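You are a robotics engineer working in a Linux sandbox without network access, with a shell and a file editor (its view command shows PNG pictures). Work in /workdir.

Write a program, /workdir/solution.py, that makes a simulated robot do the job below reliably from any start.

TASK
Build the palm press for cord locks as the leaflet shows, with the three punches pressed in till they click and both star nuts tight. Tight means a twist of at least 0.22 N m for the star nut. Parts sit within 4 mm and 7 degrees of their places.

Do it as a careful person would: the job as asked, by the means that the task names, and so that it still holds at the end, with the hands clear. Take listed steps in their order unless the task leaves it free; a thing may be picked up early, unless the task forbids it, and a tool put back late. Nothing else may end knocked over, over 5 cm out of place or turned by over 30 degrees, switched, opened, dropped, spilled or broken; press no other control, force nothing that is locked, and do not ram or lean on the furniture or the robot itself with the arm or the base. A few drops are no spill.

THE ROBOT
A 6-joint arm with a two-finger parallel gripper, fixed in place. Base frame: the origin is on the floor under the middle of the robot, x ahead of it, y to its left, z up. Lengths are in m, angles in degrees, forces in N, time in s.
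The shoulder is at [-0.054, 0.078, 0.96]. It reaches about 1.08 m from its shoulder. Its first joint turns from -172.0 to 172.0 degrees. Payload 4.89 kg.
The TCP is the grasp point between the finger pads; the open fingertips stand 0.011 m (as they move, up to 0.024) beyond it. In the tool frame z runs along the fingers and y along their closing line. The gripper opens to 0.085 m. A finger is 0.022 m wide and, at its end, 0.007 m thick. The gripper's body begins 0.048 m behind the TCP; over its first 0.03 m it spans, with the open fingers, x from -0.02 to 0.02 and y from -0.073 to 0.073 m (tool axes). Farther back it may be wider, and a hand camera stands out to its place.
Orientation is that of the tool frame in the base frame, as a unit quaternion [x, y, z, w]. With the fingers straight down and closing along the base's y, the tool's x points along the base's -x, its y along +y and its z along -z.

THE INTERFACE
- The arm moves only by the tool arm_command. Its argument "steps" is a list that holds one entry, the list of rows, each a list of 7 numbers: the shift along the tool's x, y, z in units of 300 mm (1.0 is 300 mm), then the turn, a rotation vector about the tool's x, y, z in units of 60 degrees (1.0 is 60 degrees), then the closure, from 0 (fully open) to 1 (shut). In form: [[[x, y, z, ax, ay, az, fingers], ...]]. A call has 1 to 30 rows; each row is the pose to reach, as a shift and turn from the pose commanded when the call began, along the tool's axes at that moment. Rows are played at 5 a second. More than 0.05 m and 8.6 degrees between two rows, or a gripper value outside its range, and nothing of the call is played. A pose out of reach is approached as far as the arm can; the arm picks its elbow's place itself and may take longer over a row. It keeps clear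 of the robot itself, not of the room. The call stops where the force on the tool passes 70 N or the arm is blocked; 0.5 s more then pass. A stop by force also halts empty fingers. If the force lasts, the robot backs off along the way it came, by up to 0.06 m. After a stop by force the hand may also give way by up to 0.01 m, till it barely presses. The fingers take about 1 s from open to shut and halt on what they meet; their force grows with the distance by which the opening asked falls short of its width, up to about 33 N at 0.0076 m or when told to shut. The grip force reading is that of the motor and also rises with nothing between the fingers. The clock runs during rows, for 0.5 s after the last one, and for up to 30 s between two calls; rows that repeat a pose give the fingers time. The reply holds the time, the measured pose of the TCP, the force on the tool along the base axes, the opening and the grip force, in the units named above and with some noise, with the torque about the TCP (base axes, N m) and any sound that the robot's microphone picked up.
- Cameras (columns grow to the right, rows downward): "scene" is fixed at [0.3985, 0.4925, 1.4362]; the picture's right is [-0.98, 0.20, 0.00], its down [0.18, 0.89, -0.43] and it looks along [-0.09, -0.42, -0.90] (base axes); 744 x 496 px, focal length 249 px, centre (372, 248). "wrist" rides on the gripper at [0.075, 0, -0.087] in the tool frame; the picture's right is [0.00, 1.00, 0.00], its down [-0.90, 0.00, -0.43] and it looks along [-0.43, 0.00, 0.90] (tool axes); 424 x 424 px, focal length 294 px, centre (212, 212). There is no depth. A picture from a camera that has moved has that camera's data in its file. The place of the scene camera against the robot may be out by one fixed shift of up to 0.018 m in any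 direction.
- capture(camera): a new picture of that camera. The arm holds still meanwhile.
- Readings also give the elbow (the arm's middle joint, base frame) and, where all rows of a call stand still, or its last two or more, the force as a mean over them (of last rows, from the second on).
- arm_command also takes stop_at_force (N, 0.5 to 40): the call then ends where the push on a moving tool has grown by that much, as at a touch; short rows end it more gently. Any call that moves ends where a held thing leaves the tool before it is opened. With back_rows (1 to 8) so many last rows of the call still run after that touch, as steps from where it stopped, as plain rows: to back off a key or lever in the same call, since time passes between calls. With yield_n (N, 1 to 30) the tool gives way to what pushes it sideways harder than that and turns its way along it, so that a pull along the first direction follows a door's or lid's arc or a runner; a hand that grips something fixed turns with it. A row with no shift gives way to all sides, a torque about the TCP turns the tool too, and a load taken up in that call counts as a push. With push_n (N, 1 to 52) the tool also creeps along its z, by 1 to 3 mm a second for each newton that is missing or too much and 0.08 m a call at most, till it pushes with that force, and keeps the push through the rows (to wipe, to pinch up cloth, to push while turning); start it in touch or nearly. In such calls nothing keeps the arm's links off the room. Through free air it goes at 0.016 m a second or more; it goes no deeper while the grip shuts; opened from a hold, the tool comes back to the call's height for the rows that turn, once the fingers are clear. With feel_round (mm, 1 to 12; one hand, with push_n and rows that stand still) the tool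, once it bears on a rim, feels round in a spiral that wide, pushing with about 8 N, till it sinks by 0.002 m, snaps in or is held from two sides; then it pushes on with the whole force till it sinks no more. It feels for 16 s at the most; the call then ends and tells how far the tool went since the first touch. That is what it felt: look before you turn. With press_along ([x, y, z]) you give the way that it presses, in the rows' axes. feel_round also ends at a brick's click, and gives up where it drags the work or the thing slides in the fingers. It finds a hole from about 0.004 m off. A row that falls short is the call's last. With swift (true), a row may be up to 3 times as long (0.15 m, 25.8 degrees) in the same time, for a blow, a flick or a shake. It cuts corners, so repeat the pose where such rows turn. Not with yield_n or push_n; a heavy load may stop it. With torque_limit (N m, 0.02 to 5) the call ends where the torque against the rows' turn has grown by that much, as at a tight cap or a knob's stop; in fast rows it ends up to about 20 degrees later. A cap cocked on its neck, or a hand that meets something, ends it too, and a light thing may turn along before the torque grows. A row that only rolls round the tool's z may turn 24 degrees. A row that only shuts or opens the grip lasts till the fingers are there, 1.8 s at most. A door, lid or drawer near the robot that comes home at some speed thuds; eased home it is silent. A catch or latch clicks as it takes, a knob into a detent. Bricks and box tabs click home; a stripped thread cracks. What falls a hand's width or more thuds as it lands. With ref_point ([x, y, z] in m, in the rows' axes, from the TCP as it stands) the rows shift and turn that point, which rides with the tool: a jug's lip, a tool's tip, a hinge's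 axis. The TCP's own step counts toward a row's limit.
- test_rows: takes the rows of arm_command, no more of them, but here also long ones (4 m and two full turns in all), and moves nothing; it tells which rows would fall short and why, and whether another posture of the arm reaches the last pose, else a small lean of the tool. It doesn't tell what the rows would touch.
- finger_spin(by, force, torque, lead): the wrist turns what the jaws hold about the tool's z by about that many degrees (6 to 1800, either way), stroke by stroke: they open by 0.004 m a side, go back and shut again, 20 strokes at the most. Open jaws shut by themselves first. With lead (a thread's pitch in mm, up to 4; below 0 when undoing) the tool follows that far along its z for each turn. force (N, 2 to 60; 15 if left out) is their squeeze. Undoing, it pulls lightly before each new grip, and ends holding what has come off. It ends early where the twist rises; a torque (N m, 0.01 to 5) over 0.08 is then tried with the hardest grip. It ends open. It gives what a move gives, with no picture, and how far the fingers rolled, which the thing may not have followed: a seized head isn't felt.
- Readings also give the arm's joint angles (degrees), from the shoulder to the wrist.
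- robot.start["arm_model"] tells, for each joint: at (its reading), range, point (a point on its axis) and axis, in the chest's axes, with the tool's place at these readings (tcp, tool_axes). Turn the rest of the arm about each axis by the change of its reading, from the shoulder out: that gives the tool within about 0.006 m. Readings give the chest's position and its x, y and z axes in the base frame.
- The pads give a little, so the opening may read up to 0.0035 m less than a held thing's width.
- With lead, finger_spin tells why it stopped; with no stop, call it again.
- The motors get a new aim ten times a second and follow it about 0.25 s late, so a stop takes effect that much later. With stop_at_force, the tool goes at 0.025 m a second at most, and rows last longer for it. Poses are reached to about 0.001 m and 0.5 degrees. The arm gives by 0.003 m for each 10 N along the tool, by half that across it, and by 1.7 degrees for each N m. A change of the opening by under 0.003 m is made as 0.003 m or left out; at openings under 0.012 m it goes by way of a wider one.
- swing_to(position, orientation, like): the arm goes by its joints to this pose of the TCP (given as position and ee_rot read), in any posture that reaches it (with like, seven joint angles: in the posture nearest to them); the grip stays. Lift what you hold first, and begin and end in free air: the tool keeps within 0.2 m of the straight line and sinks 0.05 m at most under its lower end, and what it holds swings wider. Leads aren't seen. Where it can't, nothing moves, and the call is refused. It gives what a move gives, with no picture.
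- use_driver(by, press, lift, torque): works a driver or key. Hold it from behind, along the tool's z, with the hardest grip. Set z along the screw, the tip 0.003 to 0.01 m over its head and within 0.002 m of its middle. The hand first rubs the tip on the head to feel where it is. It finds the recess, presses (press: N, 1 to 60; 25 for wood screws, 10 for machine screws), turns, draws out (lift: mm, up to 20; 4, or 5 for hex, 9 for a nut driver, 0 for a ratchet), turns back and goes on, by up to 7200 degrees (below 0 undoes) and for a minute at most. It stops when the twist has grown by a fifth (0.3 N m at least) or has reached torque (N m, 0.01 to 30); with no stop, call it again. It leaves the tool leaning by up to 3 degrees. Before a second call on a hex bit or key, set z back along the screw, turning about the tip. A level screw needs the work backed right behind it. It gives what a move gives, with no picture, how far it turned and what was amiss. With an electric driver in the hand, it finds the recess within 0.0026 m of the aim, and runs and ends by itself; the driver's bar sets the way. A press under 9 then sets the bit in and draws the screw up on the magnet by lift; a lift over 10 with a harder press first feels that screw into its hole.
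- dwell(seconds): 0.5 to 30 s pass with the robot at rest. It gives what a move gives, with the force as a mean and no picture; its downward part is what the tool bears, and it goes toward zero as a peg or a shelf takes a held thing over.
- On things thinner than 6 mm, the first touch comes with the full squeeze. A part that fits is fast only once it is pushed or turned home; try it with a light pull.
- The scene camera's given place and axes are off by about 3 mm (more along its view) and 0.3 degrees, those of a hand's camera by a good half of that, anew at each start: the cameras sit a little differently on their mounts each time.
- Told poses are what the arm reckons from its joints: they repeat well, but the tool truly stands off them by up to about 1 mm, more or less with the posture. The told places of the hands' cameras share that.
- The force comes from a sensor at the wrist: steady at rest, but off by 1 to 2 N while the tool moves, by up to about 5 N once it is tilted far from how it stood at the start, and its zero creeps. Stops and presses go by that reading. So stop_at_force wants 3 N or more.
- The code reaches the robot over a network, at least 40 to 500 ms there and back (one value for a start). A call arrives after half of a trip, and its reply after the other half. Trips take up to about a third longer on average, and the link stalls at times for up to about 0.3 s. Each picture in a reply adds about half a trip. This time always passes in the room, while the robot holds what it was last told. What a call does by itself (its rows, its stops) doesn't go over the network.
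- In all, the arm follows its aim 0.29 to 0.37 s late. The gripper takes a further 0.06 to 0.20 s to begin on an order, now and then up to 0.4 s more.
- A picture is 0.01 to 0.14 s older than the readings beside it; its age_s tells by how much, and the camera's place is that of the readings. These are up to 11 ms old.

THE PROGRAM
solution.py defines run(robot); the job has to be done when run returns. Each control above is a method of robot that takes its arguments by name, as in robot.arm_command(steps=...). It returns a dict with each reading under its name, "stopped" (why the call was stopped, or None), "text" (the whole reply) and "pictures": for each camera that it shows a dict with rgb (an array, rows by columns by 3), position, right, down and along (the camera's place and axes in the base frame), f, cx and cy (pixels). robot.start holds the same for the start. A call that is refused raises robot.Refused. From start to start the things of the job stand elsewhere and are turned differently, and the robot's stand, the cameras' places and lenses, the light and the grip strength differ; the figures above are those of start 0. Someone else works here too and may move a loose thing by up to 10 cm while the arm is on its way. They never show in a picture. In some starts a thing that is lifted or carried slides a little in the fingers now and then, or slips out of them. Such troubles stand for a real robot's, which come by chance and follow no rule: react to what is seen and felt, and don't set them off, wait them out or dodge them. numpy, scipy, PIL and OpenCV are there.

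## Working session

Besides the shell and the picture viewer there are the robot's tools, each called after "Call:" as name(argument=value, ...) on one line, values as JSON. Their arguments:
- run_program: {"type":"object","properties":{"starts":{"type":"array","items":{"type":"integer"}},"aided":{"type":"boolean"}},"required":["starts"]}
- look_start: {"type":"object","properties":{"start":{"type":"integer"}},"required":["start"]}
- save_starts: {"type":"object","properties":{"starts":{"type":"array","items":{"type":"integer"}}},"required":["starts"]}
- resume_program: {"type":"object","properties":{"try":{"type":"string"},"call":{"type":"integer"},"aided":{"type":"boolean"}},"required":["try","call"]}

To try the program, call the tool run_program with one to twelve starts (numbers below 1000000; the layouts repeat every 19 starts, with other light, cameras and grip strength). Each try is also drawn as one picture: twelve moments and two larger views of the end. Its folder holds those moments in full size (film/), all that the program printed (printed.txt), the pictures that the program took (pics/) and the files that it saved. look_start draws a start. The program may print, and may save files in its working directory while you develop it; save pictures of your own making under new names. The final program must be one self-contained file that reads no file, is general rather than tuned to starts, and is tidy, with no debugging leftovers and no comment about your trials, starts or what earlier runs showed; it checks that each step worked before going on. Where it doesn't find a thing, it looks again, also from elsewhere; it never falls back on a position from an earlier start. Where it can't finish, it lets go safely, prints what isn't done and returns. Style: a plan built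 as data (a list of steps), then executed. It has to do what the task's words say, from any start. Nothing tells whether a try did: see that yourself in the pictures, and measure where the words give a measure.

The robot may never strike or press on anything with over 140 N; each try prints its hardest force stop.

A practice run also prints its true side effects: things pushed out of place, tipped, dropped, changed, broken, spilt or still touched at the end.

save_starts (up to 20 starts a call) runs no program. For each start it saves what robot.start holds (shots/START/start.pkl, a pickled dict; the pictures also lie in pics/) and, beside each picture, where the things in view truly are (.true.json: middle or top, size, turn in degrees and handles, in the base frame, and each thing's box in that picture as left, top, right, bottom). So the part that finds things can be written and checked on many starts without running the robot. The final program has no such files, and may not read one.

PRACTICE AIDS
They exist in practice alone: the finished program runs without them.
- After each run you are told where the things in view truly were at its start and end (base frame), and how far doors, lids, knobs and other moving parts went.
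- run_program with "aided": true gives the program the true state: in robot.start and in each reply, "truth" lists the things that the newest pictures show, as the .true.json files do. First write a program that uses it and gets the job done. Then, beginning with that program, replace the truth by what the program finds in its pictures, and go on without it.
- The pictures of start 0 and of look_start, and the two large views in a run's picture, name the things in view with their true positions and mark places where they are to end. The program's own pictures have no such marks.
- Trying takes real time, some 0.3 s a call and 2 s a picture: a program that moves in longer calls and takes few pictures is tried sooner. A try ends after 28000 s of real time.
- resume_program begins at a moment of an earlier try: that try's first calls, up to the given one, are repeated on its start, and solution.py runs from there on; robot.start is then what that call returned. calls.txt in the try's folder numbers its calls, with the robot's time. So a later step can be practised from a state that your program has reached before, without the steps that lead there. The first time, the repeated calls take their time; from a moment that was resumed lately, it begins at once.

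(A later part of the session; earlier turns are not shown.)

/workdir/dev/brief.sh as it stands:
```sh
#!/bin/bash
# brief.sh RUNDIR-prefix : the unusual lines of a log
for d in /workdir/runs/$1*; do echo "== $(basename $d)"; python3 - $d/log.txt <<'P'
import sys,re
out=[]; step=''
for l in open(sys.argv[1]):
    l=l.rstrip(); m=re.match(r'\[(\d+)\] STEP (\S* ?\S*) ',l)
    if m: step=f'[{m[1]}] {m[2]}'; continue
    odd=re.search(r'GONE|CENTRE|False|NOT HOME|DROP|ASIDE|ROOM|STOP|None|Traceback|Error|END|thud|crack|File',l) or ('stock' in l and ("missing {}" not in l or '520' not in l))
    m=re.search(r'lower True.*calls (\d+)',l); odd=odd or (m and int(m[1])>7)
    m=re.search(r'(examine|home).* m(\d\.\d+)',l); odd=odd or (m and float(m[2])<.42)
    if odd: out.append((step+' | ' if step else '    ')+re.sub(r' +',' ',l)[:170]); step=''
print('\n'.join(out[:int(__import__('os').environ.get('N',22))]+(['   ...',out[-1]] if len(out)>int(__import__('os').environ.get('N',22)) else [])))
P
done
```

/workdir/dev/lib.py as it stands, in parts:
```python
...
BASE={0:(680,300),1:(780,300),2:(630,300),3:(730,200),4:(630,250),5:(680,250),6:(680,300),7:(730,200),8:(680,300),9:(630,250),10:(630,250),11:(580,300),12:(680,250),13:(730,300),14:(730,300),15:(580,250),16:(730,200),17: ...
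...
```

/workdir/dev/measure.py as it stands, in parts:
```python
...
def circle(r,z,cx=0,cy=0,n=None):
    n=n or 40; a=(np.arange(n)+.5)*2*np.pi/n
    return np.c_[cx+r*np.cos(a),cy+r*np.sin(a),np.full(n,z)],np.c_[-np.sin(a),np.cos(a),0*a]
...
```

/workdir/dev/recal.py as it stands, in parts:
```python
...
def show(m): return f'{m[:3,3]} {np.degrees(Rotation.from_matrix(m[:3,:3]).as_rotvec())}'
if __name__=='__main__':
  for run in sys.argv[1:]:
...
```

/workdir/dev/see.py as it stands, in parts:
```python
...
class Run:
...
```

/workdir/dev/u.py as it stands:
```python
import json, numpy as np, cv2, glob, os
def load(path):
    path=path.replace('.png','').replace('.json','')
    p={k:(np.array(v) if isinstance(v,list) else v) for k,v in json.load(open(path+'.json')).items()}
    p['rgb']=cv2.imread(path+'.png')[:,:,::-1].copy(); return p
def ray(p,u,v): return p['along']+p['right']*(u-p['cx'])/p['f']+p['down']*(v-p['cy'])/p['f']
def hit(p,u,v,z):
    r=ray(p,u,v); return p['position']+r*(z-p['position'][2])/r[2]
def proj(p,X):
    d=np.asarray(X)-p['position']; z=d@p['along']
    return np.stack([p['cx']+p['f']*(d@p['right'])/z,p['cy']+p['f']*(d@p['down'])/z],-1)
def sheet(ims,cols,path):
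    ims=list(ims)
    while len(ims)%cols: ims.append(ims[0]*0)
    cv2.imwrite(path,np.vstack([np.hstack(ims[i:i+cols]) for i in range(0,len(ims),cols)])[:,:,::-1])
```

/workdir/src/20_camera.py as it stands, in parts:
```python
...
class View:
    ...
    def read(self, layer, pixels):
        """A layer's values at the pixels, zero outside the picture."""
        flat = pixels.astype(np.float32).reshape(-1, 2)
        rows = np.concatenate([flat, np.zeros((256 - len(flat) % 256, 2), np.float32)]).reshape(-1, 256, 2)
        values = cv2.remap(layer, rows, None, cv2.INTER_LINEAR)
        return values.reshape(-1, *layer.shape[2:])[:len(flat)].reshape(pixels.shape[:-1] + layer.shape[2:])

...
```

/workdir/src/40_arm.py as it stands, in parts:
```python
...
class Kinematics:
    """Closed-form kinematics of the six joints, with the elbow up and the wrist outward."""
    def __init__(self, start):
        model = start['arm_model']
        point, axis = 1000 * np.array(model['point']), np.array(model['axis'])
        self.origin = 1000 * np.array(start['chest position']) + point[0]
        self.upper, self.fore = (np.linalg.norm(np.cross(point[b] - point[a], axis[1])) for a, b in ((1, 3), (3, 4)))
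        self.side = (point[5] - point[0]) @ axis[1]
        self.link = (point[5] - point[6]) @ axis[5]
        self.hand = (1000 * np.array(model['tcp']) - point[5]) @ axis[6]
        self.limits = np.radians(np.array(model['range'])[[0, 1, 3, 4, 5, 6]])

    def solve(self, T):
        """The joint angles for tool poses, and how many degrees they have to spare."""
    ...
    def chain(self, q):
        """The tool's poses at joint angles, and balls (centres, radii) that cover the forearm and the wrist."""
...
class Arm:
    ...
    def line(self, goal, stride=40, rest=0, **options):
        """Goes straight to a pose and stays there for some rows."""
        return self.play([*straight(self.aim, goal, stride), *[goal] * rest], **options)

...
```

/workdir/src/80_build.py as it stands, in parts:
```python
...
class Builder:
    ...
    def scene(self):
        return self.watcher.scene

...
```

```bash
cd /workdir && N=40 dev/brief.sh 018
```

```text
== 018_start39
[70] cup 40 | [95] lower True rise 2 calls 11 lean 0 end [-0.8 0.2 1.4] F [-0.4 0.3 1. ] hits [7.5, 7.5, 7.4, 7.5, 7.8, 1.4]
[101] collar -78 | [122] lower True rise 11 calls 8 lean 30 end [-0.2 0.5 69.1] F [-0.7 0.8 -0.8] hits [99.2, 99.8, 99.5, 69.1]
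[149] spring -78 | [157] grasp False None
    [157] pick False w34.0
    [163] stock 170 17 missing {} []
    [173] STOP stopped in row 5: the held thing left the tool; the commanded pose is now the measured one [894.3 478.1 876.5] [ 0.7 -0.7 -0.1]
    [184] stock 170 17 missing {} []
    [184] DROPPED
[203] spring 78 | [211] grasp False None
    [211] pick False w33.5
    [217] stock 170 17 missing {} []
[259] bush -78 | [262] STOP stopped in row 14: the arm was blocked; the commanded pose is now the measured one [782.9 -98.2 953.9] [ 0.4 -0.4 2.6]
[326] punch -40 | [345] STOP stopped in row 13: the arm was blocked (forearm on something outside); the commanded pose is now the measured one [ 692. -114.2 822.9] [-0.1 -1.3 0.5]
    [347] STOP stopped in row 5: the arm was blocked; the commanded pose is now the measured one [ 693.7 -114.4 842.5] [ 0.8 -1.1 0.5]
    [347] pick False w30.8
    [350] STOP stopped in row 11: the arm was blocked (forearm on something outside); the commanded pose is now the measured one [ 675.6 -139.3 945.5] [ 0.1 -1.2 1.1]
    [352] STOP stopped in row 4: the arm was blocked (forearm on something outside); the commanded pose is now the measured one [ 687.5 -131. 951.2] [ 0. -1.1 1. ]
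    [353] stock 170 17 missing {} []
    [356] STOP stopped in row 15: the arm was blocked (forearm on something outside); the commanded pose is now the measured one [ 698.6 -123.5 816.1] [-0.2 -1.1 0.6]
    [358] STOP stopped in row 7: the arm was blocked (forearm on something outside); the commanded pose is now the measured one [ 711.9 -115.5 839. ] [ 0. -1.2 0.5]
    [358] pick False w30.8
    [361] STOP stopped in row 8: the arm was blocked (forearm on something outside); the commanded pose is now the measured one [ 681.5 -109.6 955.2] [-0.2 -0.9 0.6]
    [364] stock 170 17 missing {} []
    [370] STOP stopped in row 6: the arm was blocked (forearm on something outside); the commanded pose is now the measured one [666.9 -78.6 820.3] [ 1.2 -2.4 -0.5]
    [370] pick False w30.8
    [373] STOP stopped in row 18: the arm was blocked (forearm on something outside); the commanded pose is now the measured one [661.4 -92.8 961. ] [ 0.3 -1.5 0.1]
    [376] stock 170 17 missing {} []
    [382] STOP stopped in row 3: the arm was blocked (forearm on something outside); the commanded pose is now the measured one [670.5 -76.9 815.1] [ 0.9 -2.2 -0.8]
    [382] pick False w30.8
    [385] STOP stopped in row 17: the arm was blocked (forearm on something outside); the commanded pose is now the measured one [661. -93.4 960.4] [ 0.1 -1. 0.2]
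    [388] stock 170 17 missing {} []
    [394] STOP stopped in row 6: the arm was blocked; the commanded pose is now the measured one [666.9 -80.1 819.9] [ 1. -2.6 -0.6]
    [394] pick False w30.8
    [397] STOP stopped in row 17: the arm was blocked (forearm on something outside); the commanded pose is now the measured one [662.4 -93.8 959.9] [ 0.2 -1.4 -0.2]
    [400] stock 170 17 missing {} []
    [405] STOP stopped in row 19: the arm was blocked (forearm on something outside); the commanded pose is now the measured one [672.5 -80.2 828. ] [ 0.8 -2.3 -0.6]
    [405] pick False w30.8
    [408] STOP stopped in row 18: the arm was blocked (forearm on something outside); the commanded pose is now the measured one [661.2 -94.5 961.2] [ 0.1 -1.2 0.3]
    [411] stock 170 17 missing {} []
    [416] STOP stopped in row 20: the arm was blocked; the commanded pose is now the measured one [670.8 -79.5 828.2] [ 1.3 -2.3 -0.6]
   ...
    [492] END cpu 91s wall 1411s pics 166
== 018_start43
[24] cup 0 | [47] lower True rise 2 calls 11 lean 0 end [-0.1 1. 1.1] F [0.3 0. 0. ] hits [4.8, 6.1, 4.9, 5.8, 6.1, 1.1]
[53] cup -40 | [64] ['heard: thud']
    [64] STOP stopped in row 11: the held thing left the tool; the commanded pose is now the measured one [768.4 365.3 903. ] [-0.4 0.5 -0.7]
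    [73] stock 170 17 missing {} ['punch [882.1 156.9 750.8] t87 m0.40']
    [73] DROPPED
[254] punch 0 | [282] lower True rise 12 calls 15 lean 60 end [-1.8 0.9 10.9] F [ 3.2 -1.5 1.4] hits [21.8, 21.8, 22.1, 21.9, 22.0, 21.7, 22.2, 10.9]
[342] bridge 0 | [353] STOP stopped in row 4: the held thing left the tool; the commanded pose is now the measured one [847.5 342.1 908.3] [ 0. -0.5 0.3]
    [363] stock 170 17 missing {} []
    [363] DROPPED
[385] nut -78 | [388] STOP stopped in row 14: the arm was blocked (forearm on something outside); the commanded pose is now the measured one [ 600.7 -129.2 808.3] [ 1.8 -1.8 1.7]
[434] rod 0 | [455] END cpu 94s wall 2500s pics 128
== 018_start47
[118] spring -78 | [123] examine spring [649.9 424.6 767.1] t20 m0.39 moved 4.2 [121, 123]
    [197] lower False rise 0 calls 67 lean 30 end [ 2.3 1.4 127.9] F [-2. -2.1 -0.6] hits [115.0, 114.5, 114.9, 115.0, 114.6, 115.0, 114.7, 114.5, 115.0, 114.7]
[244] ram 0 | [255] STOP stopped in row 5: the held thing left the tool; the commanded pose is now the measured one [572.2 262.3 913.3] [-0.7 -0.6 0. ]
    [264] stock 170 17 missing {} []
    [264] DROPPED
[356] punch -40 | [384] lower True rise 12 calls 17 lean 45 end [-0.5 1.5 11.1] F [-1.4 0.9 0.4] hits [22.4, 22.5, 22.7, 22.6, 22.7, 22.3, 22.5, 22.6, 11.1]
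[485] rod 0 | [505] END cpu 86s wall 2973s pics 130
== 018_start50
[123] spring -78 | [128] examine spring [646.4 477.1 784.4] t72 m0.00 moved 22.4 GONE [126, 128]
    [135] stock 170 17 missing {} []
[223] bush 78 | [227] plan None
    [227] MAKE ROOM
    [231] plan None
    [231] MAKE ROOM
    [235] plan None
    [235] MAKE ROOM
    [239] plan None
    [239] MAKE ROOM
    [243] plan None
    [243] MAKE ROOM
    [247] plan None
    [247] MAKE ROOM
    [251] plan None
    [251] MAKE ROOM
    [255] plan None
    [255] MAKE ROOM
    [259] plan None
    [259] MAKE ROOM
    [263] plan None
    [263] MAKE ROOM
    [267] plan None
    [267] MAKE ROOM
    [271] plan None
    [271] MAKE ROOM
    [275] plan None
    [275] MAKE ROOM
    [279] plan None
    [279] MAKE ROOM
    [280] END cpu 85s wall 834s pics 100
== 018_start52
[43] cup -40 | [67] lower True rise 2 calls 13 lean 0 end [-0.9 0.5 1.6] F [-0.2 -0.7 0.3] hits [6.1, 6.9, 5.4, 7.1, 6.1, 6.3, 1.6]
[73] cup 40 | [79] confirm [ 0. 0. -0.] s0.02 p0.02 ERR[-75.4 31. 3. ] t24/0 GONE
    [79] pick False w38.9
    [85] stock 170 17 missing {} ['punch [845.8 31.5 757.1] t83 m0.42', 'punch [932.9 342.5 752.7] t92 m0.27', 'bush [569.4 -42.9 754. ] t130 m0.28']
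[238] bush 78 | [241] STOP stopped in row 10: the arm was blocked (forearm on something outside); the commanded pose is now the measured one [532.3 -47.7 800.1] [-1.1 -0.1 1. ]
    [242] examine bush [570.6 -40.3 754.2] t154 m0.20 moved 3.0 GONE [240, 242]
    [245] STOP stopped in row 11: the arm was blocked (forearm on something outside); the commanded pose is now the measured one [569.3 -60. 947.2] [-0.9 0.6 0.5]
    [247] STOP stopped in row 6: the arm was blocked (forearm on something outside); the commanded pose is now the measured one [565.9 -51.1 950.8] [-1.2 0.1 0.6]
    [248] stock 170 17 missing {} ['punch [845.8 31.5 757.1] t83 m0.42', 'punch [932.9 342.5 752.7] t92 m0.27', 'bush [568.9 -40.3 752.8] t155 m0.26']
    [251] STOP stopped in row 10: the arm was blocked; the commanded pose is now the measured one [532.8 -57.2 805.8] [-0.9 0.4 0.9]
    [252] examine bush [569.4 -40.8 750.8] t161 m0.18 moved 2.2 GONE [250, 252]
    [253] STOP stopped in row 2: the arm was blocked; the commanded pose is now the measured one [535. -45.4 808.5] [-1. -0.2 0.9]
    [258] stock 170 17 missing {} ['punch [845.8 31.5 757.1] t83 m0.42', 'punch [932.9 342.5 752.7] t92 m0.27', 'bush [569.3 -41.5 753.6] t154 m0.25']
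    [263] examine bush [571.5 -39.6 749.7] t179 m0.18 moved 4.9 GONE [260, 263]
    [266] STOP stopped in row 9: the arm was blocked; the commanded pose is now the measured one [546. -64.5 948.5] [-0.3 0.3 0.9]
    [268] STOP stopped in row 3: the arm was blocked; the commanded pose is now the measured one [548. -64.8 949.3] [-0.5 0.4 0.6]
    [269] stock 170 16 missing {'bush': 1} ['punch [845.8 31.5 757.1] t83 m0.42', 'punch [932.9 342.5 752.7] t92 m0.27', 'nut [617.5 62.4 775.4] t29 m0.24']
    [285] stock 600 16 missing {'bush': 1} ['punch [915.7 339.8 757.7] t132 m0.36', 'nut [617.5 62.4 775.4] t29 m0.24']
    [302] stock 600 16 missing {'bush': 1} ['punch [845.5 31.5 756.4] t83 m0.39', 'nut [617.5 62.4 775.4] t29 m0.24']
    [318] Traceback (most recent call last):
     File "solution.py", line 1897, in run
     File "solution.py", line 1805, in run
     File "solution.py", line 1824, in new
     File "solution.py", line 1515, in fit
     File "solution.py", line 1401, in search_all
     self.take_stock(self.survey(), self.scene.centre, 600, (20, 55, 90))
     File "solution.py", line 1824, in new
     File "solution.py", line 1384, in take_stock
     File "solution.py", line 933, in find_parts
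     File "solution.py", line 886, in best_fit
     File "solution.py", line 500, in scan
    ValueError: cannot reshape array of size 0 into shape (0,2,newaxis)
    [318] END cpu 82s wall 937s pics 112
```

View /workdir/runs/018_start39/film.png

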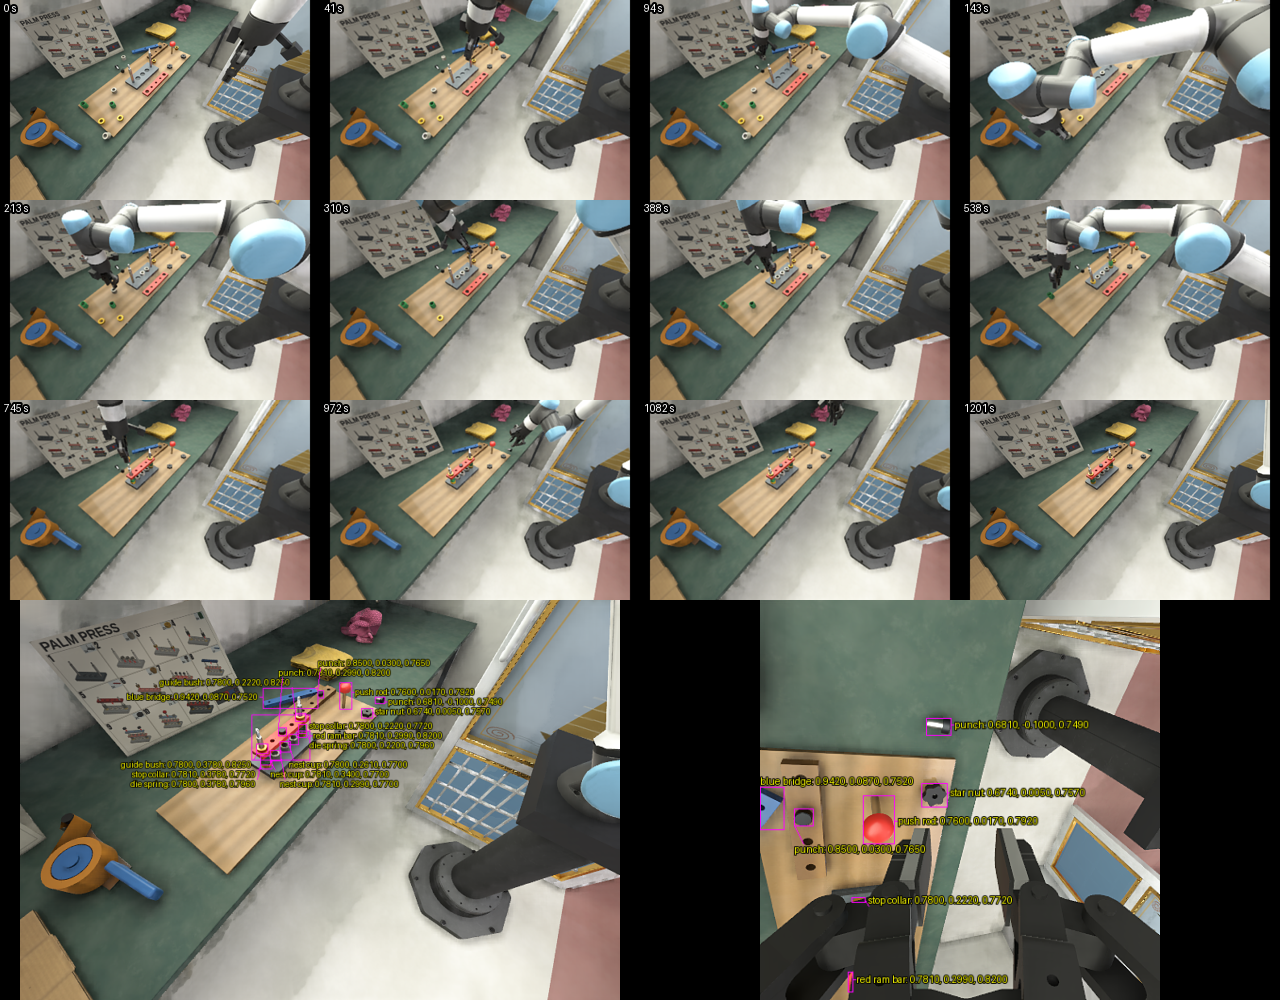

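```bash
cd /workdir && ls runs/018_start39 runs/018_start39/film; grep -n "blocked" runs/018_start39/calls.txt | head -5; sed -n 255,266p runs/018_start39/calls.txt; cat runs/018_start39/printed.txt | cut -c1-300
```

```text
runs/018_start39:
calls.txt
film
film.png
fits.pkl
log.txt
maps.pkl
pics
printed.txt
solution.py
start.pkl
state0024.pkl
state0046.pkl
state0070.pkl
state0101.pkl
state0128.pkl
state0149.pkl
state0203.pkl
state0237.pkl
state0259.pkl
state0282.pkl
state0302.pkl
state0322.pkl
state0326.pkl

runs/018_start39/film:
00_0s.png
01_41s.png
02_94s.png
03_143s.png
04_213s.png
05_310s.png
06_388s.png
07_538s.png
08_745s.png
09_972s.png
10_1082s.png
11_1201s.png
255 652.6 s arm_command
256 655.8 s arm_command
257 655.9 s capture
258 661.1 s arm_command
259 661.2 s capture
260 667.3 s arm_command
261 667.4 s capture
262 670.9 s arm_command
263 671.0 s capture
264 677.7 s arm_command
265 677.8 s capture
266 681.0 s arm_command
Stopped: no punch could be brought to its place. Not done: put a punch into the ram; press that punch till it clicks; put a punch into the ram; press that punch till it clicks; lay the bridge onto the posts; screw a star nut tight; screw a star nut tight; put the push rod through the bridge
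```

```bash
cd /workdir/dev && cat lib.py | head -60; ls ../shots | tr '\n' ' '; python3 - <<'E'
import cv2,glob,numpy as np,json
fs=[glob.glob(f'/workdir/shots/{s}/pics/*scene.png') for s in sorted(int(x) for x in __import__('os').listdir('/workdir/shots'))]
fs=[f[0] for f in fs if f][:20]
ims=[cv2.putText(cv2.resize(cv2.imread(f),(372,248)),f.split('/')[3],(5,20),0,.7,(0,0,255),2) for f in fs]
while len(ims)%4: ims.append(ims[0]*0)
cv2.imwrite('/workdir/view/a.png',np.vstack([np.hstack(ims[i:i+4]) for i in range(0,len(ims),4)]))
E
```

```text
import glob, pickle, json, sys, time, os
for _f in sorted(glob.glob('/workdir/src/*.py')): exec(compile(open(_f).read(),_f,'exec'))
sys.path.insert(0,'/workdir/dev')
from u import load, sheet
np.set_printoptions(suppress=True,precision=2,linewidth=170)
NAME={'nest cup':'cup','stop collar':'collar','die spring':'spring','guide bush':'bush','punch':'punch','star nut':'nut','red ram bar':'ram','blue bridge':'bridge','push rod':'rod','press base':'base'}
BASE={0:(680,300),1:(780,300),2:(630,300),3:(730,200),4:(630,250),5:(680,250),6:(680,300),7:(730,200),8:(680,300),9:(630,250),10:(630,250),11:(580,300),12:(680,250),13:(730,300),14:(730,300),15:(580,250),16:(730,200),17:(630,300),18:(730,250)}
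def dataset(s,mount=None):
    d=sorted(glob.glob(f'/workdir/runs/00[7-9]_start{s}'))[-1]; log=pickle.load(open(d+'/log.pkl','rb'))
    f=[x for x in sorted(glob.glob(d+'/pics/*wrist.png')) if '/000_' not in x]; truth={}; views=[]; cam=Camera(); cam.mount=mount=np.eye(4) if mount is None else mount
    for l,x in zip(log,f):
        r=l['reading']; views.append(View(load(x),pose(Rotation.from_quat(r['ee_rot']).as_matrix(),np.array(r['position'])*1000),r['opening']*1000,cam))
        for t in l['truth']: truth[(t['name'],tuple(t['centre']))]=t
    return views,list(truth.values()),mount
def overlay(v,things,P=None,h=40,s=320,held=False):
    u0,v0=v.project(np.array(P,float)) if P is not None else (212,212); k=s/(2*h)
    im=cv2.warpAffine(255*(v.image/255)**(1/.7),np.array([[1/k,0,u0-h],[0,1/k,v0-h]]),(s,s),flags=cv2.INTER_CUBIC|cv2.WARP_INVERSE_MAP).clip(0,255).astype(np.uint8)
    for kd,T in things:
        g=Sighting(SHAPES[kd],T[None],v,held=held)
        for a in (v.project(carry(T,g.points[0][g.shown[0]]))-[u0-h,v0-h])*k:
            if abs(a).max()<2000: cv2.circle(im,(int(a[0]*4),int(a[1]*4)),3,(255,0,255),-1,16,2)
    return im

PAL=np.array([(200,160,110),(40,90,70),(120,140,170),(255,255,255),(255,230,0),(0,255,0),(255,130,0),(0,0,0),(255,0,255),(255,0,0),(0,60,255)],np.uint8)
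def plain(v): return (255*(v.image/255)**(1/.7)).clip(0,255).astype(np.uint8)
def painted(v): return PAL[v.paint.argmax(0)]//(2-v.past_hand[...,None])
0 1 10 11 12 13 14 15 16 17 18 2 3 4 5 6 7 8 9 
```

View /workdir/view/a.png

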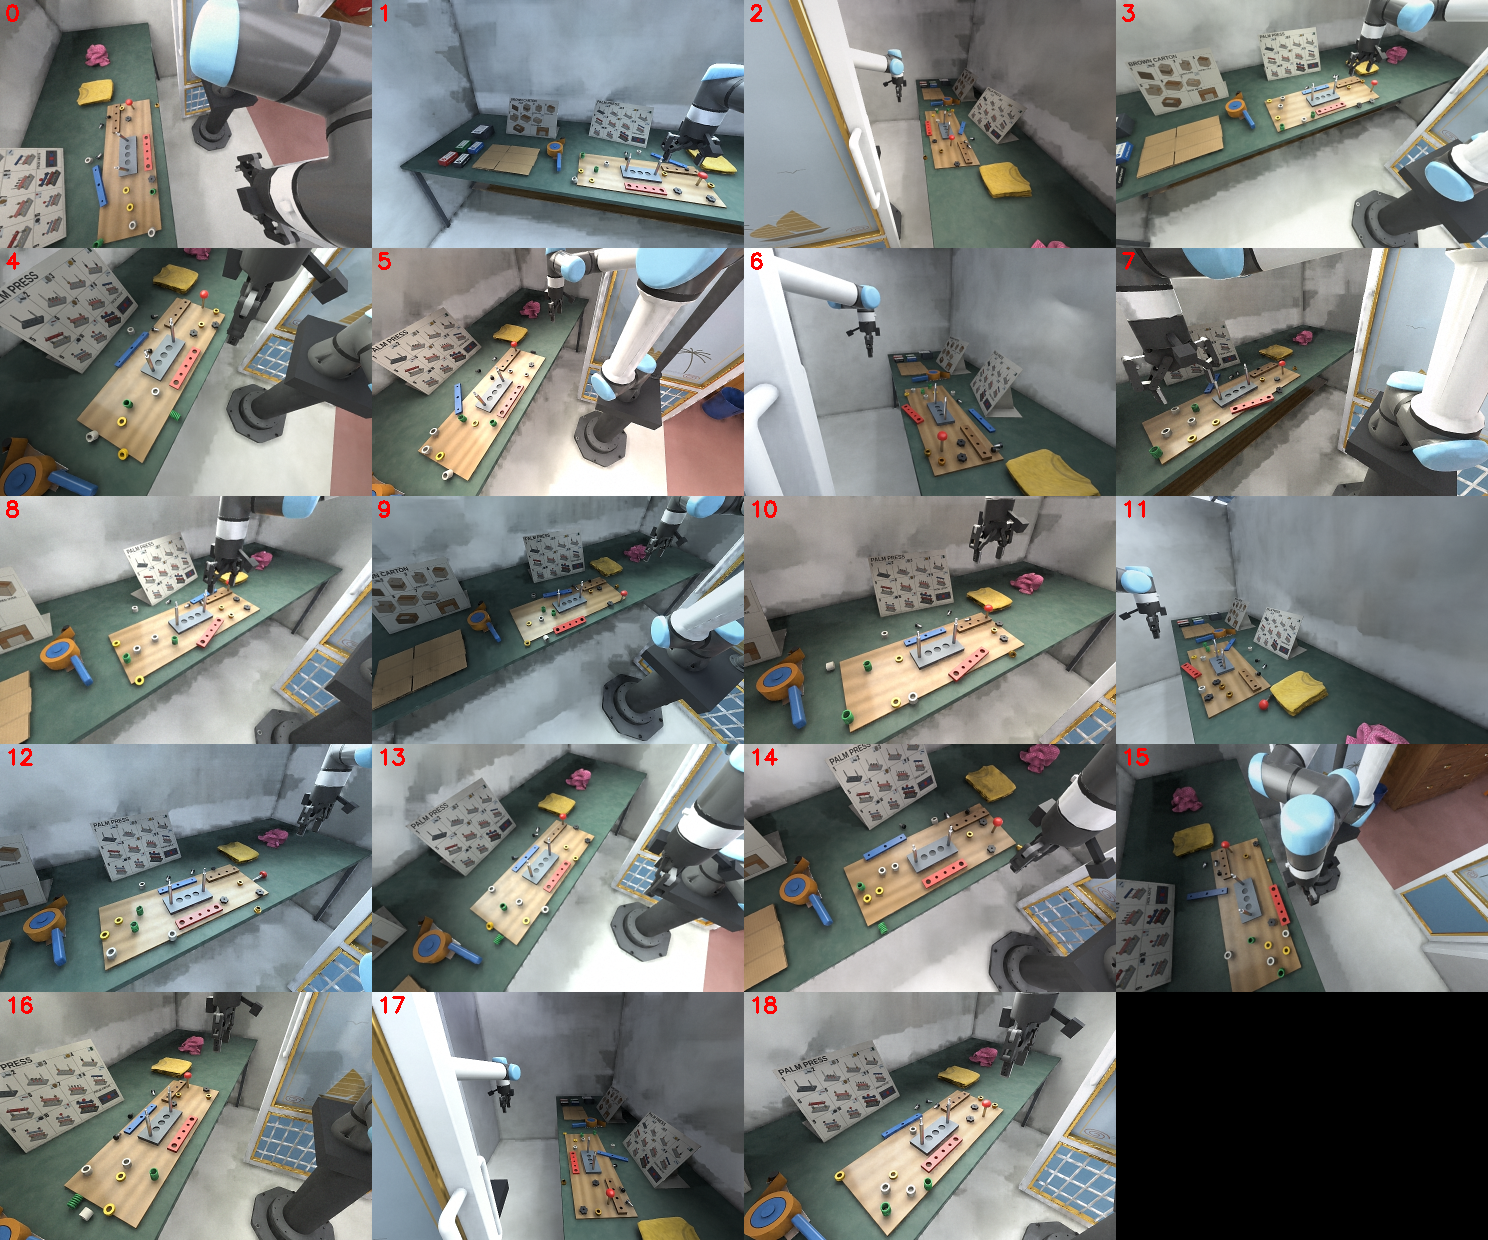

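```bash
cd /workdir/dev && cat > door.py <<'E'
from lib import *
def scene_pic(s):
    st=pickle.load(open(f'/workdir/shots/{s}/start.pkl','rb')); return st['pictures']['scene'],st
def pr(p,P):
    q=(np.array(P,float)-1000*np.array(p['position']))@np.c_[p['right'],p['down'],p['along']]
    return q[...,:2]*p['f']/q[...,2:]+[p['cx'],p['cy']]
def hit(p,uv,z=0):
    d=np.c_[p['right'],p['down'],p['along']]@np.r_[(np.array(uv)-[p['cx'],p['cy']])/p['f'],1]; e=1000*np.array(p['position']); return e+d*(z-e[2])/d[2]
if __name__=='__main__':
    ims=[]
    for s in (16,5,2,17):
        p,st=scene_pic(s); im=np.array(p['rgb']).copy(); ims.append(im[...,::-1].copy()); print(s,BASE[s],p['position'],st['chest position'])
        for u in range(0,744,50): cv2.putText(ims[-1],str(u),(u,10),0,.35,(0,0,255),1); cv2.line(ims[-1],(u,0),(u,6),(0,0,255))
        for v in range(0,496,50): cv2.putText(ims[-1],str(v),(0,v),0,.35,(0,0,255),1)
    cv2.imwrite('/workdir/view/a.png',np.vstack([np.hstack(ims[:2]),np.hstack(ims[2:])]))
E
python3 door.py
```

```text
16 (730, 200) [0.41 0.64 1.28] [0.0001, 0.0001, 0.96]
5 (680, 250) [0.22 0.49 1.44] [0.0001, -0.0001, 0.9599]
2 (630, 300) [ 0.4  -0.64  1.44] [-0.0001, -0.0001, 0.9599]
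17 (630, 300) [ 0.4  -0.48  1.45] [-0.0, 0.0001, 0.9601]
```

View /workdir/view/a.png

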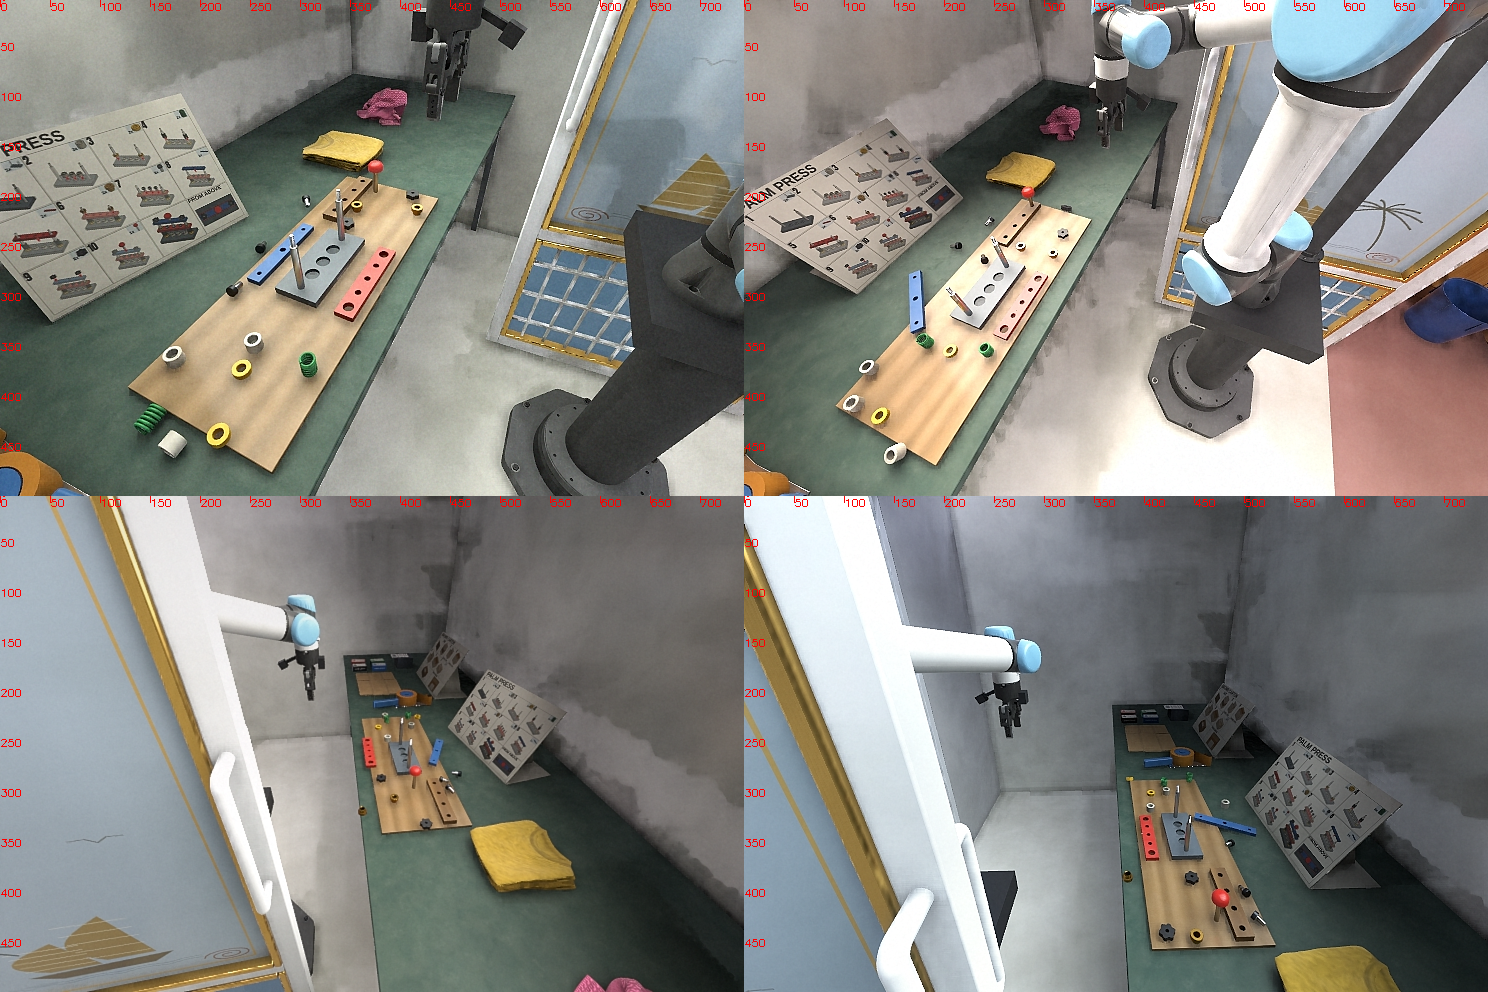

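```bash
cd /workdir/dev && cat > door2.py <<'E'
from door import *
for s,pts in ((16,[(490,337),(630,380),(744,417)]),(5,[(413,302),(590,352)])):
    p,_=scene_pic(s); print(s,[ (hit(p,uv,5)[:2]-BASE[s]).round() for uv in pts])
# vertical edge rays
for s,pts in ((2,[(183,0),(222,140),(270,330)]),(17,[(122,0),(170,160),(270,496)]),(16,[(596,0),(543,170)])):
    p,_=scene_pic(s); e=1000*np.array(p['position'])
    for uv in pts:
        d=hit(p,uv,0)-e; print(s,'eye',e[:2]-BASE[s],'bearing',np.degrees(np.arctan2(d[1],d[0])).round(1))
E
python3 door2.py; grep -h blocked ../runs/*/log.txt 2>/dev/null | wc -l; grep -l blocked ../runs/*/log.txt ../runs/*/printed.txt
```

```text
16 [array([-385., -598.]), array([-908., -630.]), array([-1261.,  -643.])]
5 [array([-381., -561.]), array([-1272.,  -620.])]
2 eye [-228.2 -935. ] bearing -70.8
2 eye [-228.2 -935. ] bearing 109.0
2 eye [-228.2 -935. ] bearing 109.4
17 eye [-229.6 -783.6] bearing -58.8
17 eye [-229.6 -783.6] bearing 120.5
17 eye [-229.6 -783.6] bearing 117.3
16 eye [-324.1  437.6] bearing -91.9
16 eye [-324.1  437.6] bearing -92.5
38
../runs/018_start39/log.txt
../runs/018_start43/log.txt
../runs/018_start52/log.txt
```

```bash
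cd /workdir/dev && export OMP_NUM_THREADS=1 OPENBLAS_NUM_THREADS=1 && cat > door3.py <<'E'
from door import *
from see import Run
import re
for run in ('018_start39','018_start43','018_start52'):
    R=Run(run); s=int(run.split('start')[1]); K=Kinematics(pickle.load(open(R.d+'/start.pkl','rb'))); B=np.array(BASE[s%19])
    bl=[int(m) for m in re.findall(r'\[(\d+)\]\s+STOP[^\n]*blocked',open(R.d+'/log.txt').read())]
    out=[]
    for c,v in R.V.items():
        q=K.solve(v[2])[0]; o=np.array([np.cos(q[0]),np.sin(q[0])]); e=B+[-350,-575]; end=K.chain(q)[1][4]
        out.append((round(float(np.cross(np.r_[e,0],np.r_[o,0])[2])),c,c-1 in bl,round(float(np.degrees(q[0]))),round(float(np.hypot(*end[:2]))),round(float(end[2]))))
    print(run,'edge',e,'r',np.hypot(*e).round()); print(' blocked',[o[:1]+o[3:] for o in sorted(out) if o[2]][::2]); print(' free',[o[:1]+o[3:] for o in sorted(out) if not o[2]][:8])
ims=[]
for s in (0,3,4,5,7,9,13,16,18,2,6,17):
    p,_=scene_pic(s); im=np.array(p['rgb'])[...,::-1].copy(); B=np.r_[BASE[s],0]
    for line in ([(-350,-575,z) for z in range(0,2000,25)],[(x,-575+(x+350)*.05,0) for x in range(-1200,-350,25)]):
        P=np.array(line)+B; ok=((P-1000*np.array(p['position']))@p['along'])>50
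        for uv in pr(p,P[ok]): cv2.circle(im,tuple(int(a) for a in uv),2,(255,0,255),-1)
    ims.append(cv2.putText(cv2.resize(im,(496,331),interpolation=cv2.INTER_AREA),str(s),(5,20),0,.7,(0,0,255),2))
cv2.imwrite('/workdir/view/a.png',np.vstack([np.hstack(ims[i:i+3]) for i in range(0,12,3)]))
E
python3 door3.py
```

```text
018_start39 edge [ 430 -275] r 510.0
 blocked [(30, -29, 578, 1191), (49, -27, 738, 1192), (63, -25, 563, 1195), (81, -23, 524, 1193), (81, -23, 524, 1192), (82, -23, 524, 1193), (82, -23, 526, 1192), (82, -23, 523, 1193), (82, -23, 524, 1192)]
 free [(55, -26, 710, 1206), (85, -23, 598, 1085), (95, -22, 664, 1091), (103, -21, 490, 1024), (104, -21, 490, 1024), (105, -21, 491, 1025), (105, -21, 733, 1210), (105, -21, 733, 1209)]
018_start43 edge [ 330 -325] r 463.0
 blocked [(63, -37, 459, 1034)]
 free [(70, -36, 571, 1041), (79, -35, 413, 1044), (145, -26, 380, 1033), (183, -21, 527, 1065), (190, -20, 637, 1146), (209, -18, 638, 1115), (220, -16, 543, 1249), (227, -15, 386, 966)]
018_start52 edge [ 380 -275] r 469.0
 blocked [(51, -30, 387, 1040), (61, -28, 416, 1189), (62, -28, 390, 1043), (73, -27, 440, 1192)]
 free [(15, -34, 292, 1150), (91, -25, 526, 1239), (98, -24, 615, 1193), (107, -23, 457, 1077), (145, -18, 450, 1181), (148, -17, 369, 1027), (152, -17, 446, 1066), (153, -17, 443, 1064)]
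```

View /workdir/view/a.png

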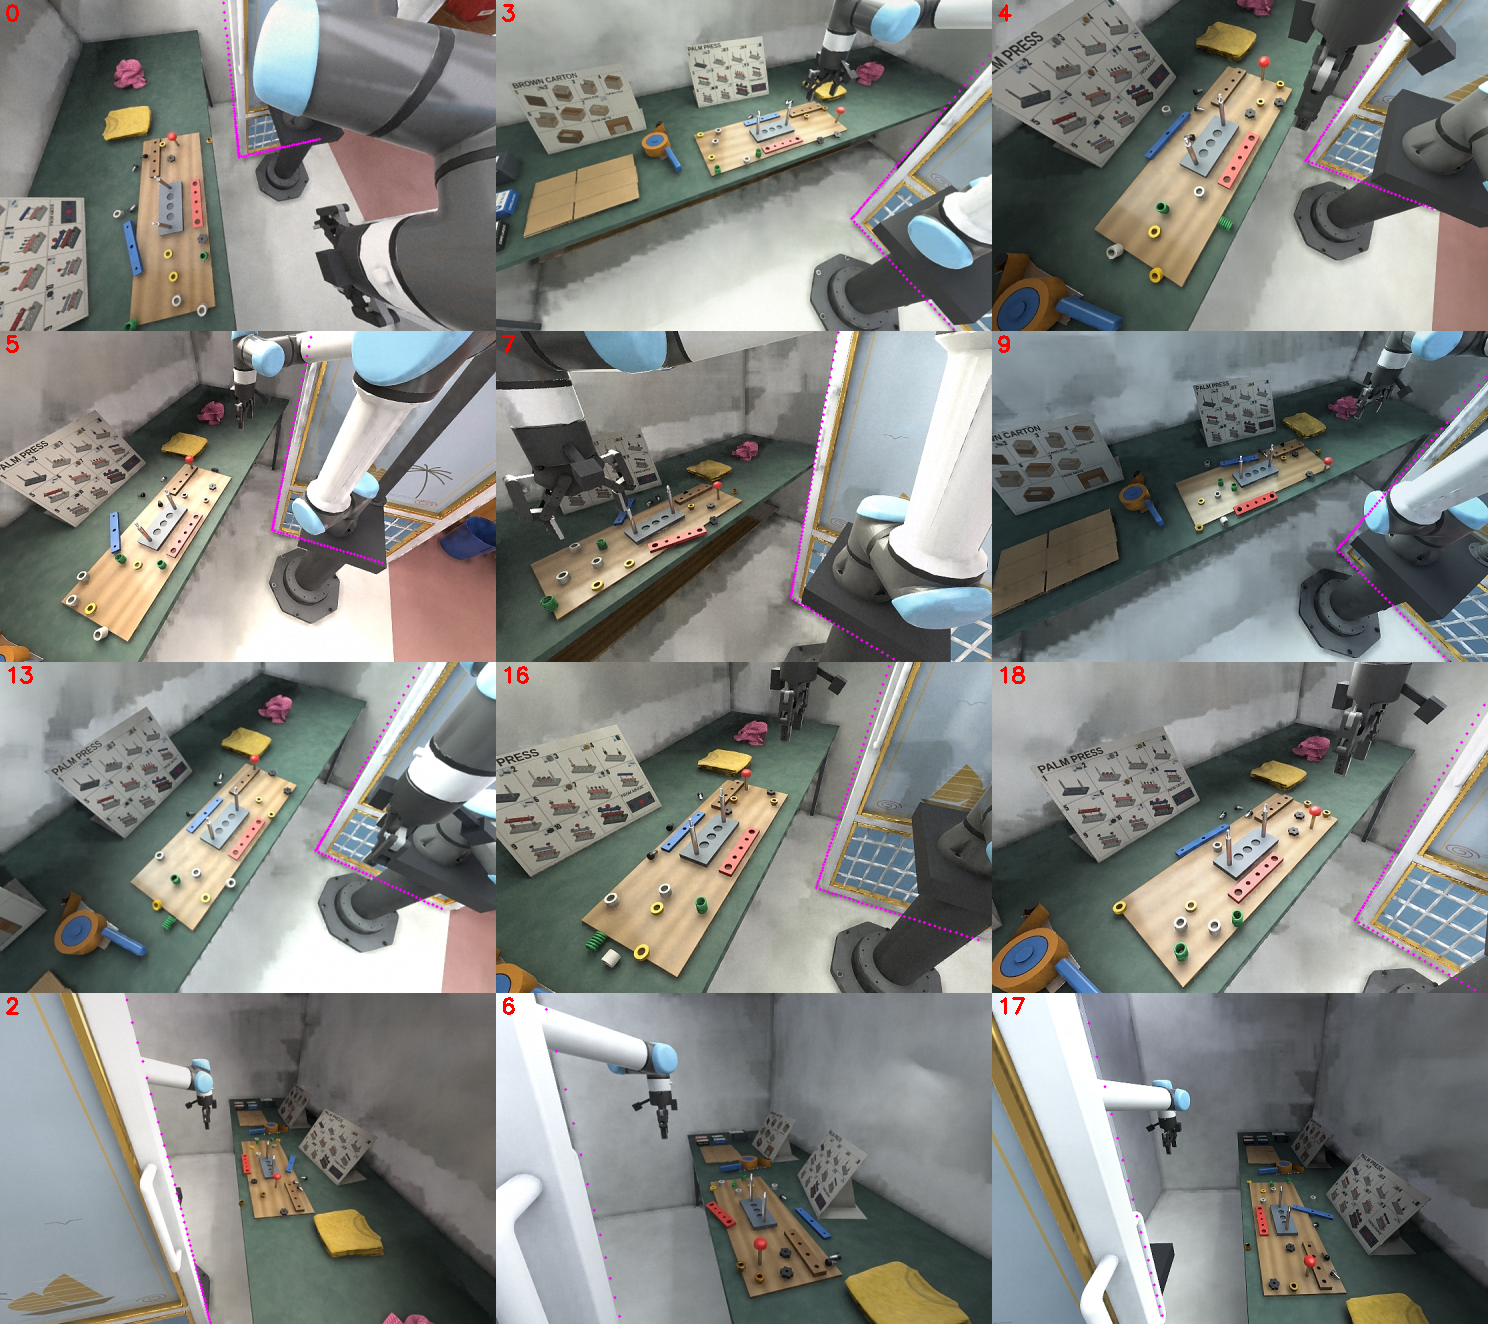

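```bash
cd /workdir && sed -n '/STEP spring -78/,/STEP ram/p' runs/018_start39/log.txt | cut -c1-200; sed -n '/STEP spring -78/,/STEP spring 78/p' runs/018_start47/log.txt | cut -c1-200; grep -h "examine spring\|confirm.*t[0-9]*/[0-9]* *$" runs/018_start5[02]/log.txt | grep -A1 spring | cut -c1-120; cd dev; python3 see.py 018_start47 121 123 125; cp ../view/a.png ../view/b.png; python3 see.py 018_start52 240:r 242:r 250 252 260 263;  python3 -c "
import cv2,numpy as np
cv2.imwrite('/workdir/view/a.png',np.vstack([cv2.imread('/workdir/view/b.png'),cv2.imread('/workdir/view/a.png')]))"
```

```text
[149] STEP spring -78 cpu 54s wall 581s pics 42
[153]  examine spring [873.1 628.  765.4] t0 m0.52 moved 4.3  [151, 153]
[153]  plan seat c1 lean 30 w25+10 0s
[155]  confirm [-0.1  0.2  0.1] s0.32 p0.83 ERR[ 1.  -0.8 -1.6] t0/0 
[157]  grasp False None
[157]  pick False w34.0
[163] stock 170 17 missing {} []
[167]  examine spring [872.2 629.1 766.8] t1 m0.57 moved 0.8  [165, 167]
[167]  plan seat c2 lean 29 w25+10 0s
[169]  confirm [ 0.1 -0.1  0.4] s0.60 p0.88 ERR[0.3 0.1 0.2] t0/0 
[172]  pick True w24.3
[173]     STOP stopped in row 5: the held thing left the tool; the commanded pose is now the measured one [894.3 478.1 876.5] [ 0.7 -0.7 -0.1]
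[184] stock 170 17 missing {} []
[184]  DROPPED
[188]  examine spring [760.  546.1 765.4] t1 m0.55 moved 1.9  [186, 188]
[188]  plan seat c1 lean 1 w25+10 3s
[190]  confirm [ 0.  -0.1 -0. ] s0.45 p0.86 ERR[ 0.1 -0.  -1.7] t0/0 
[193]  pick True w24.3
[195]  in hand [-0.6 -0.3  0. ] [-0.  0. -0.] ['s0.50 p0.86'] w24.3 ERR[ 0.4  0.4 -2.1] t0/0
[195]   locate base [-0.1  0.1 -0. ] [0.02, 0.03, -0.2]
[197]  lower True rise 37 calls 2 lean 0 end [-0.   0.2 35.8] F [ 0.3 -0.1  0.7] hits [35.8]
[203]   locate base [-0.3 -0.2 -0.5] [0.01, 0.01, -0.08]
[203]   locate base [-0.   0.  -0.5] [0.01, 0.02, -0.0]
[203]  home spring [780.7 219.8 794.5] t0 m0.63 off [ 0.3 -1.7 -2. ] 
[203] STEP spring 78 cpu 61s wall 725s pics 60
[207]  examine spring [894.4 575.6 767.4] t1 m0.60 moved 1.2  [205, 207]
[207]  plan seat c1 lean 30 w25+10 0s
[209]  confirm [ 0.  -0.   0.2] s0.56 p0.89 ERR[ 0.4 -0.4  0.6] t0/0 
[211]  grasp False None
[211]  pick False w33.5
[217] stock 170 17 missing {} []
[221]  examine spring [894.  575.9 767.3] t1 m0.62 moved 0.2  [219, 221]
[221]  plan seat c1 lean 30 w25+10 0s
[224]  confirm [ 0.1 -0.1  0.1] s0.47 p0.89 ERR[ 0.2 -0.3  0.4] t0/0 
[227]  pick True w25.1
[229]  in hand [-0.1 -0.   0.1] [ 0. -0. -0.] ['s0.49 p0.63'] w25.1 ERR[ 0.8  0.1 -0.3] t0/1
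[229]   locate base [-0.1  0.4  0.6] [0.02, 0.03, -0.0]
[231]  lower True rise 0 calls 2 lean 30 end [ 0.3 -0.2 -0.8] F [ 0.8 -1.3  0.2] hits [-0.8]
[237]   locate base [ 0.3  0.  -0.3] [-0.0, -0.08, 0.03]
[237]   locate base [ 0.  -0.  -0.3] [-0.0, -0.08, -0.0]
[237]  home spring [781.2 377.5 794.9] t3 m0.62 off [ 0.6 -0.1 -1.6] 
[237] STEP ram 0 cpu 63s wall 814s pics 72
[118] STEP spring -78 cpu 45s wall 437s pics 42
[123]  examine spring [649.9 424.6 767.1] t20 m0.39 moved 4.2  [121, 123]
[123]  plan seat c1 lean 10 w25+10 2s
[125]  confirm [ 0.1 -0.   0.1] s0.43 p0.69 ERR[0.  3.5 0.2] t20/0 
[128]  pick True w25.7
[130]  in hand [-0.5 -0.2  0. ] [-0.  -0.   0.1] ['s0.47 p0.44'] w25.7 ERR[-3.5 -1.3 -1. ] t0/20
[130]   locate base [ 0.1  0.2 -0.1] [0.07, 0.01, -0.08]
[197]  lower False rise 0 calls 67 lean 30 end [  2.3   1.4 127.9] F [-2.  -2.1 -0.6] hits [115.0, 114.5, 114.9, 115.0, 114.6, 115.0, 114.7, 114.5, 115.0, 114.7]
[199]  in hand [ 0.2 -0.1  0. ] [-0.1 -0.   0.1] ['s0.51 p0.50'] w25.7 ERR[-1.1 -4.2 -1.5] t0/16
[201]  in hand [0.2 0.1 0. ] [-0. -0.  0.] ['s0.46 p0.59'] w25.7 ERR[ 1.8 -3.7 -1.3] t0/16
[209]  examine spring [524.2 516.7 763.7] t0 m0.54 moved 9.0  [207, 209]
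[209]  plan seat c1 lean 0 w25+10 3s
[211]  confirm [ 0.1 -0.1  0.1] s0.56 p0.87 ERR[-0.8 -0.4 -3.2] t0/0 
[214]  pick True w25.1
[216]  in hand [ 0.5  0.  -0. ] [ 0. -0. -0.] ['s0.52 p0.86'] w25.1 ERR[ 0.1 -0.9 -2.3] t0/0
[216]   locate base [ 0.  -0.2 -0. ] [0.03, 0.02, -0.04]
[218]  lower True rise 37 calls 2 lean 0 end [-0.1  0.2 35.8] F [-0.1 -0.4  0.3] hits [35.8]
[224]   locate base [ 0.1 -0.5  0.4] [0.05, -0.0, -0.02]
[224]   locate base [ 0.  -0.   0.4] [0.05, -0.01, -0.0]
[224]  home spring [629.7 170.3 792.8] t1 m0.64 off [ 0.2 -0.8 -3. ] 
[224] STEP spring 78 cpu 53s wall 899s pics 54
[128]  examine spring [646.4 477.1 784.4] t72 m0.00 moved 22.4 GONE [126, 128]
[139]  examine spring [703.  452.3 765.7] t1 m0.51 moved 0.8  [137, 139]
[142]  confirm [-0.   0.2  0.2] s0.39 p0.85 ERR[ 1.  -0.6 -1.1] t0/0 
[160]  examine spring [593.2 423.1 765.6] t3 m0.52 moved 1.9  [158, 160]
[162]  confirm [ 0.1 -0.   0.1] s0.42 p0.90 ERR[ 1.4  0.  -1.3] t0/0 
--
[161]  examine spring [742.8 610.9 766.1] t2 m0.49 moved 2.0  [159, 161]
[163]  confirm [-0.  -0.1 -0.1] s0.44 p0.81 ERR[ 1.8 -2.2 -1. ] t0/0 
[181]  examine spring [561.7 604.5 750.4] t90 m0.45 moved 4.8  [179, 181]
[183]  confirm [ 0.1 -0.   0.2] s0.46 p0.91 ERR[-0.1 -0.5 -1.4] t91/90 
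```

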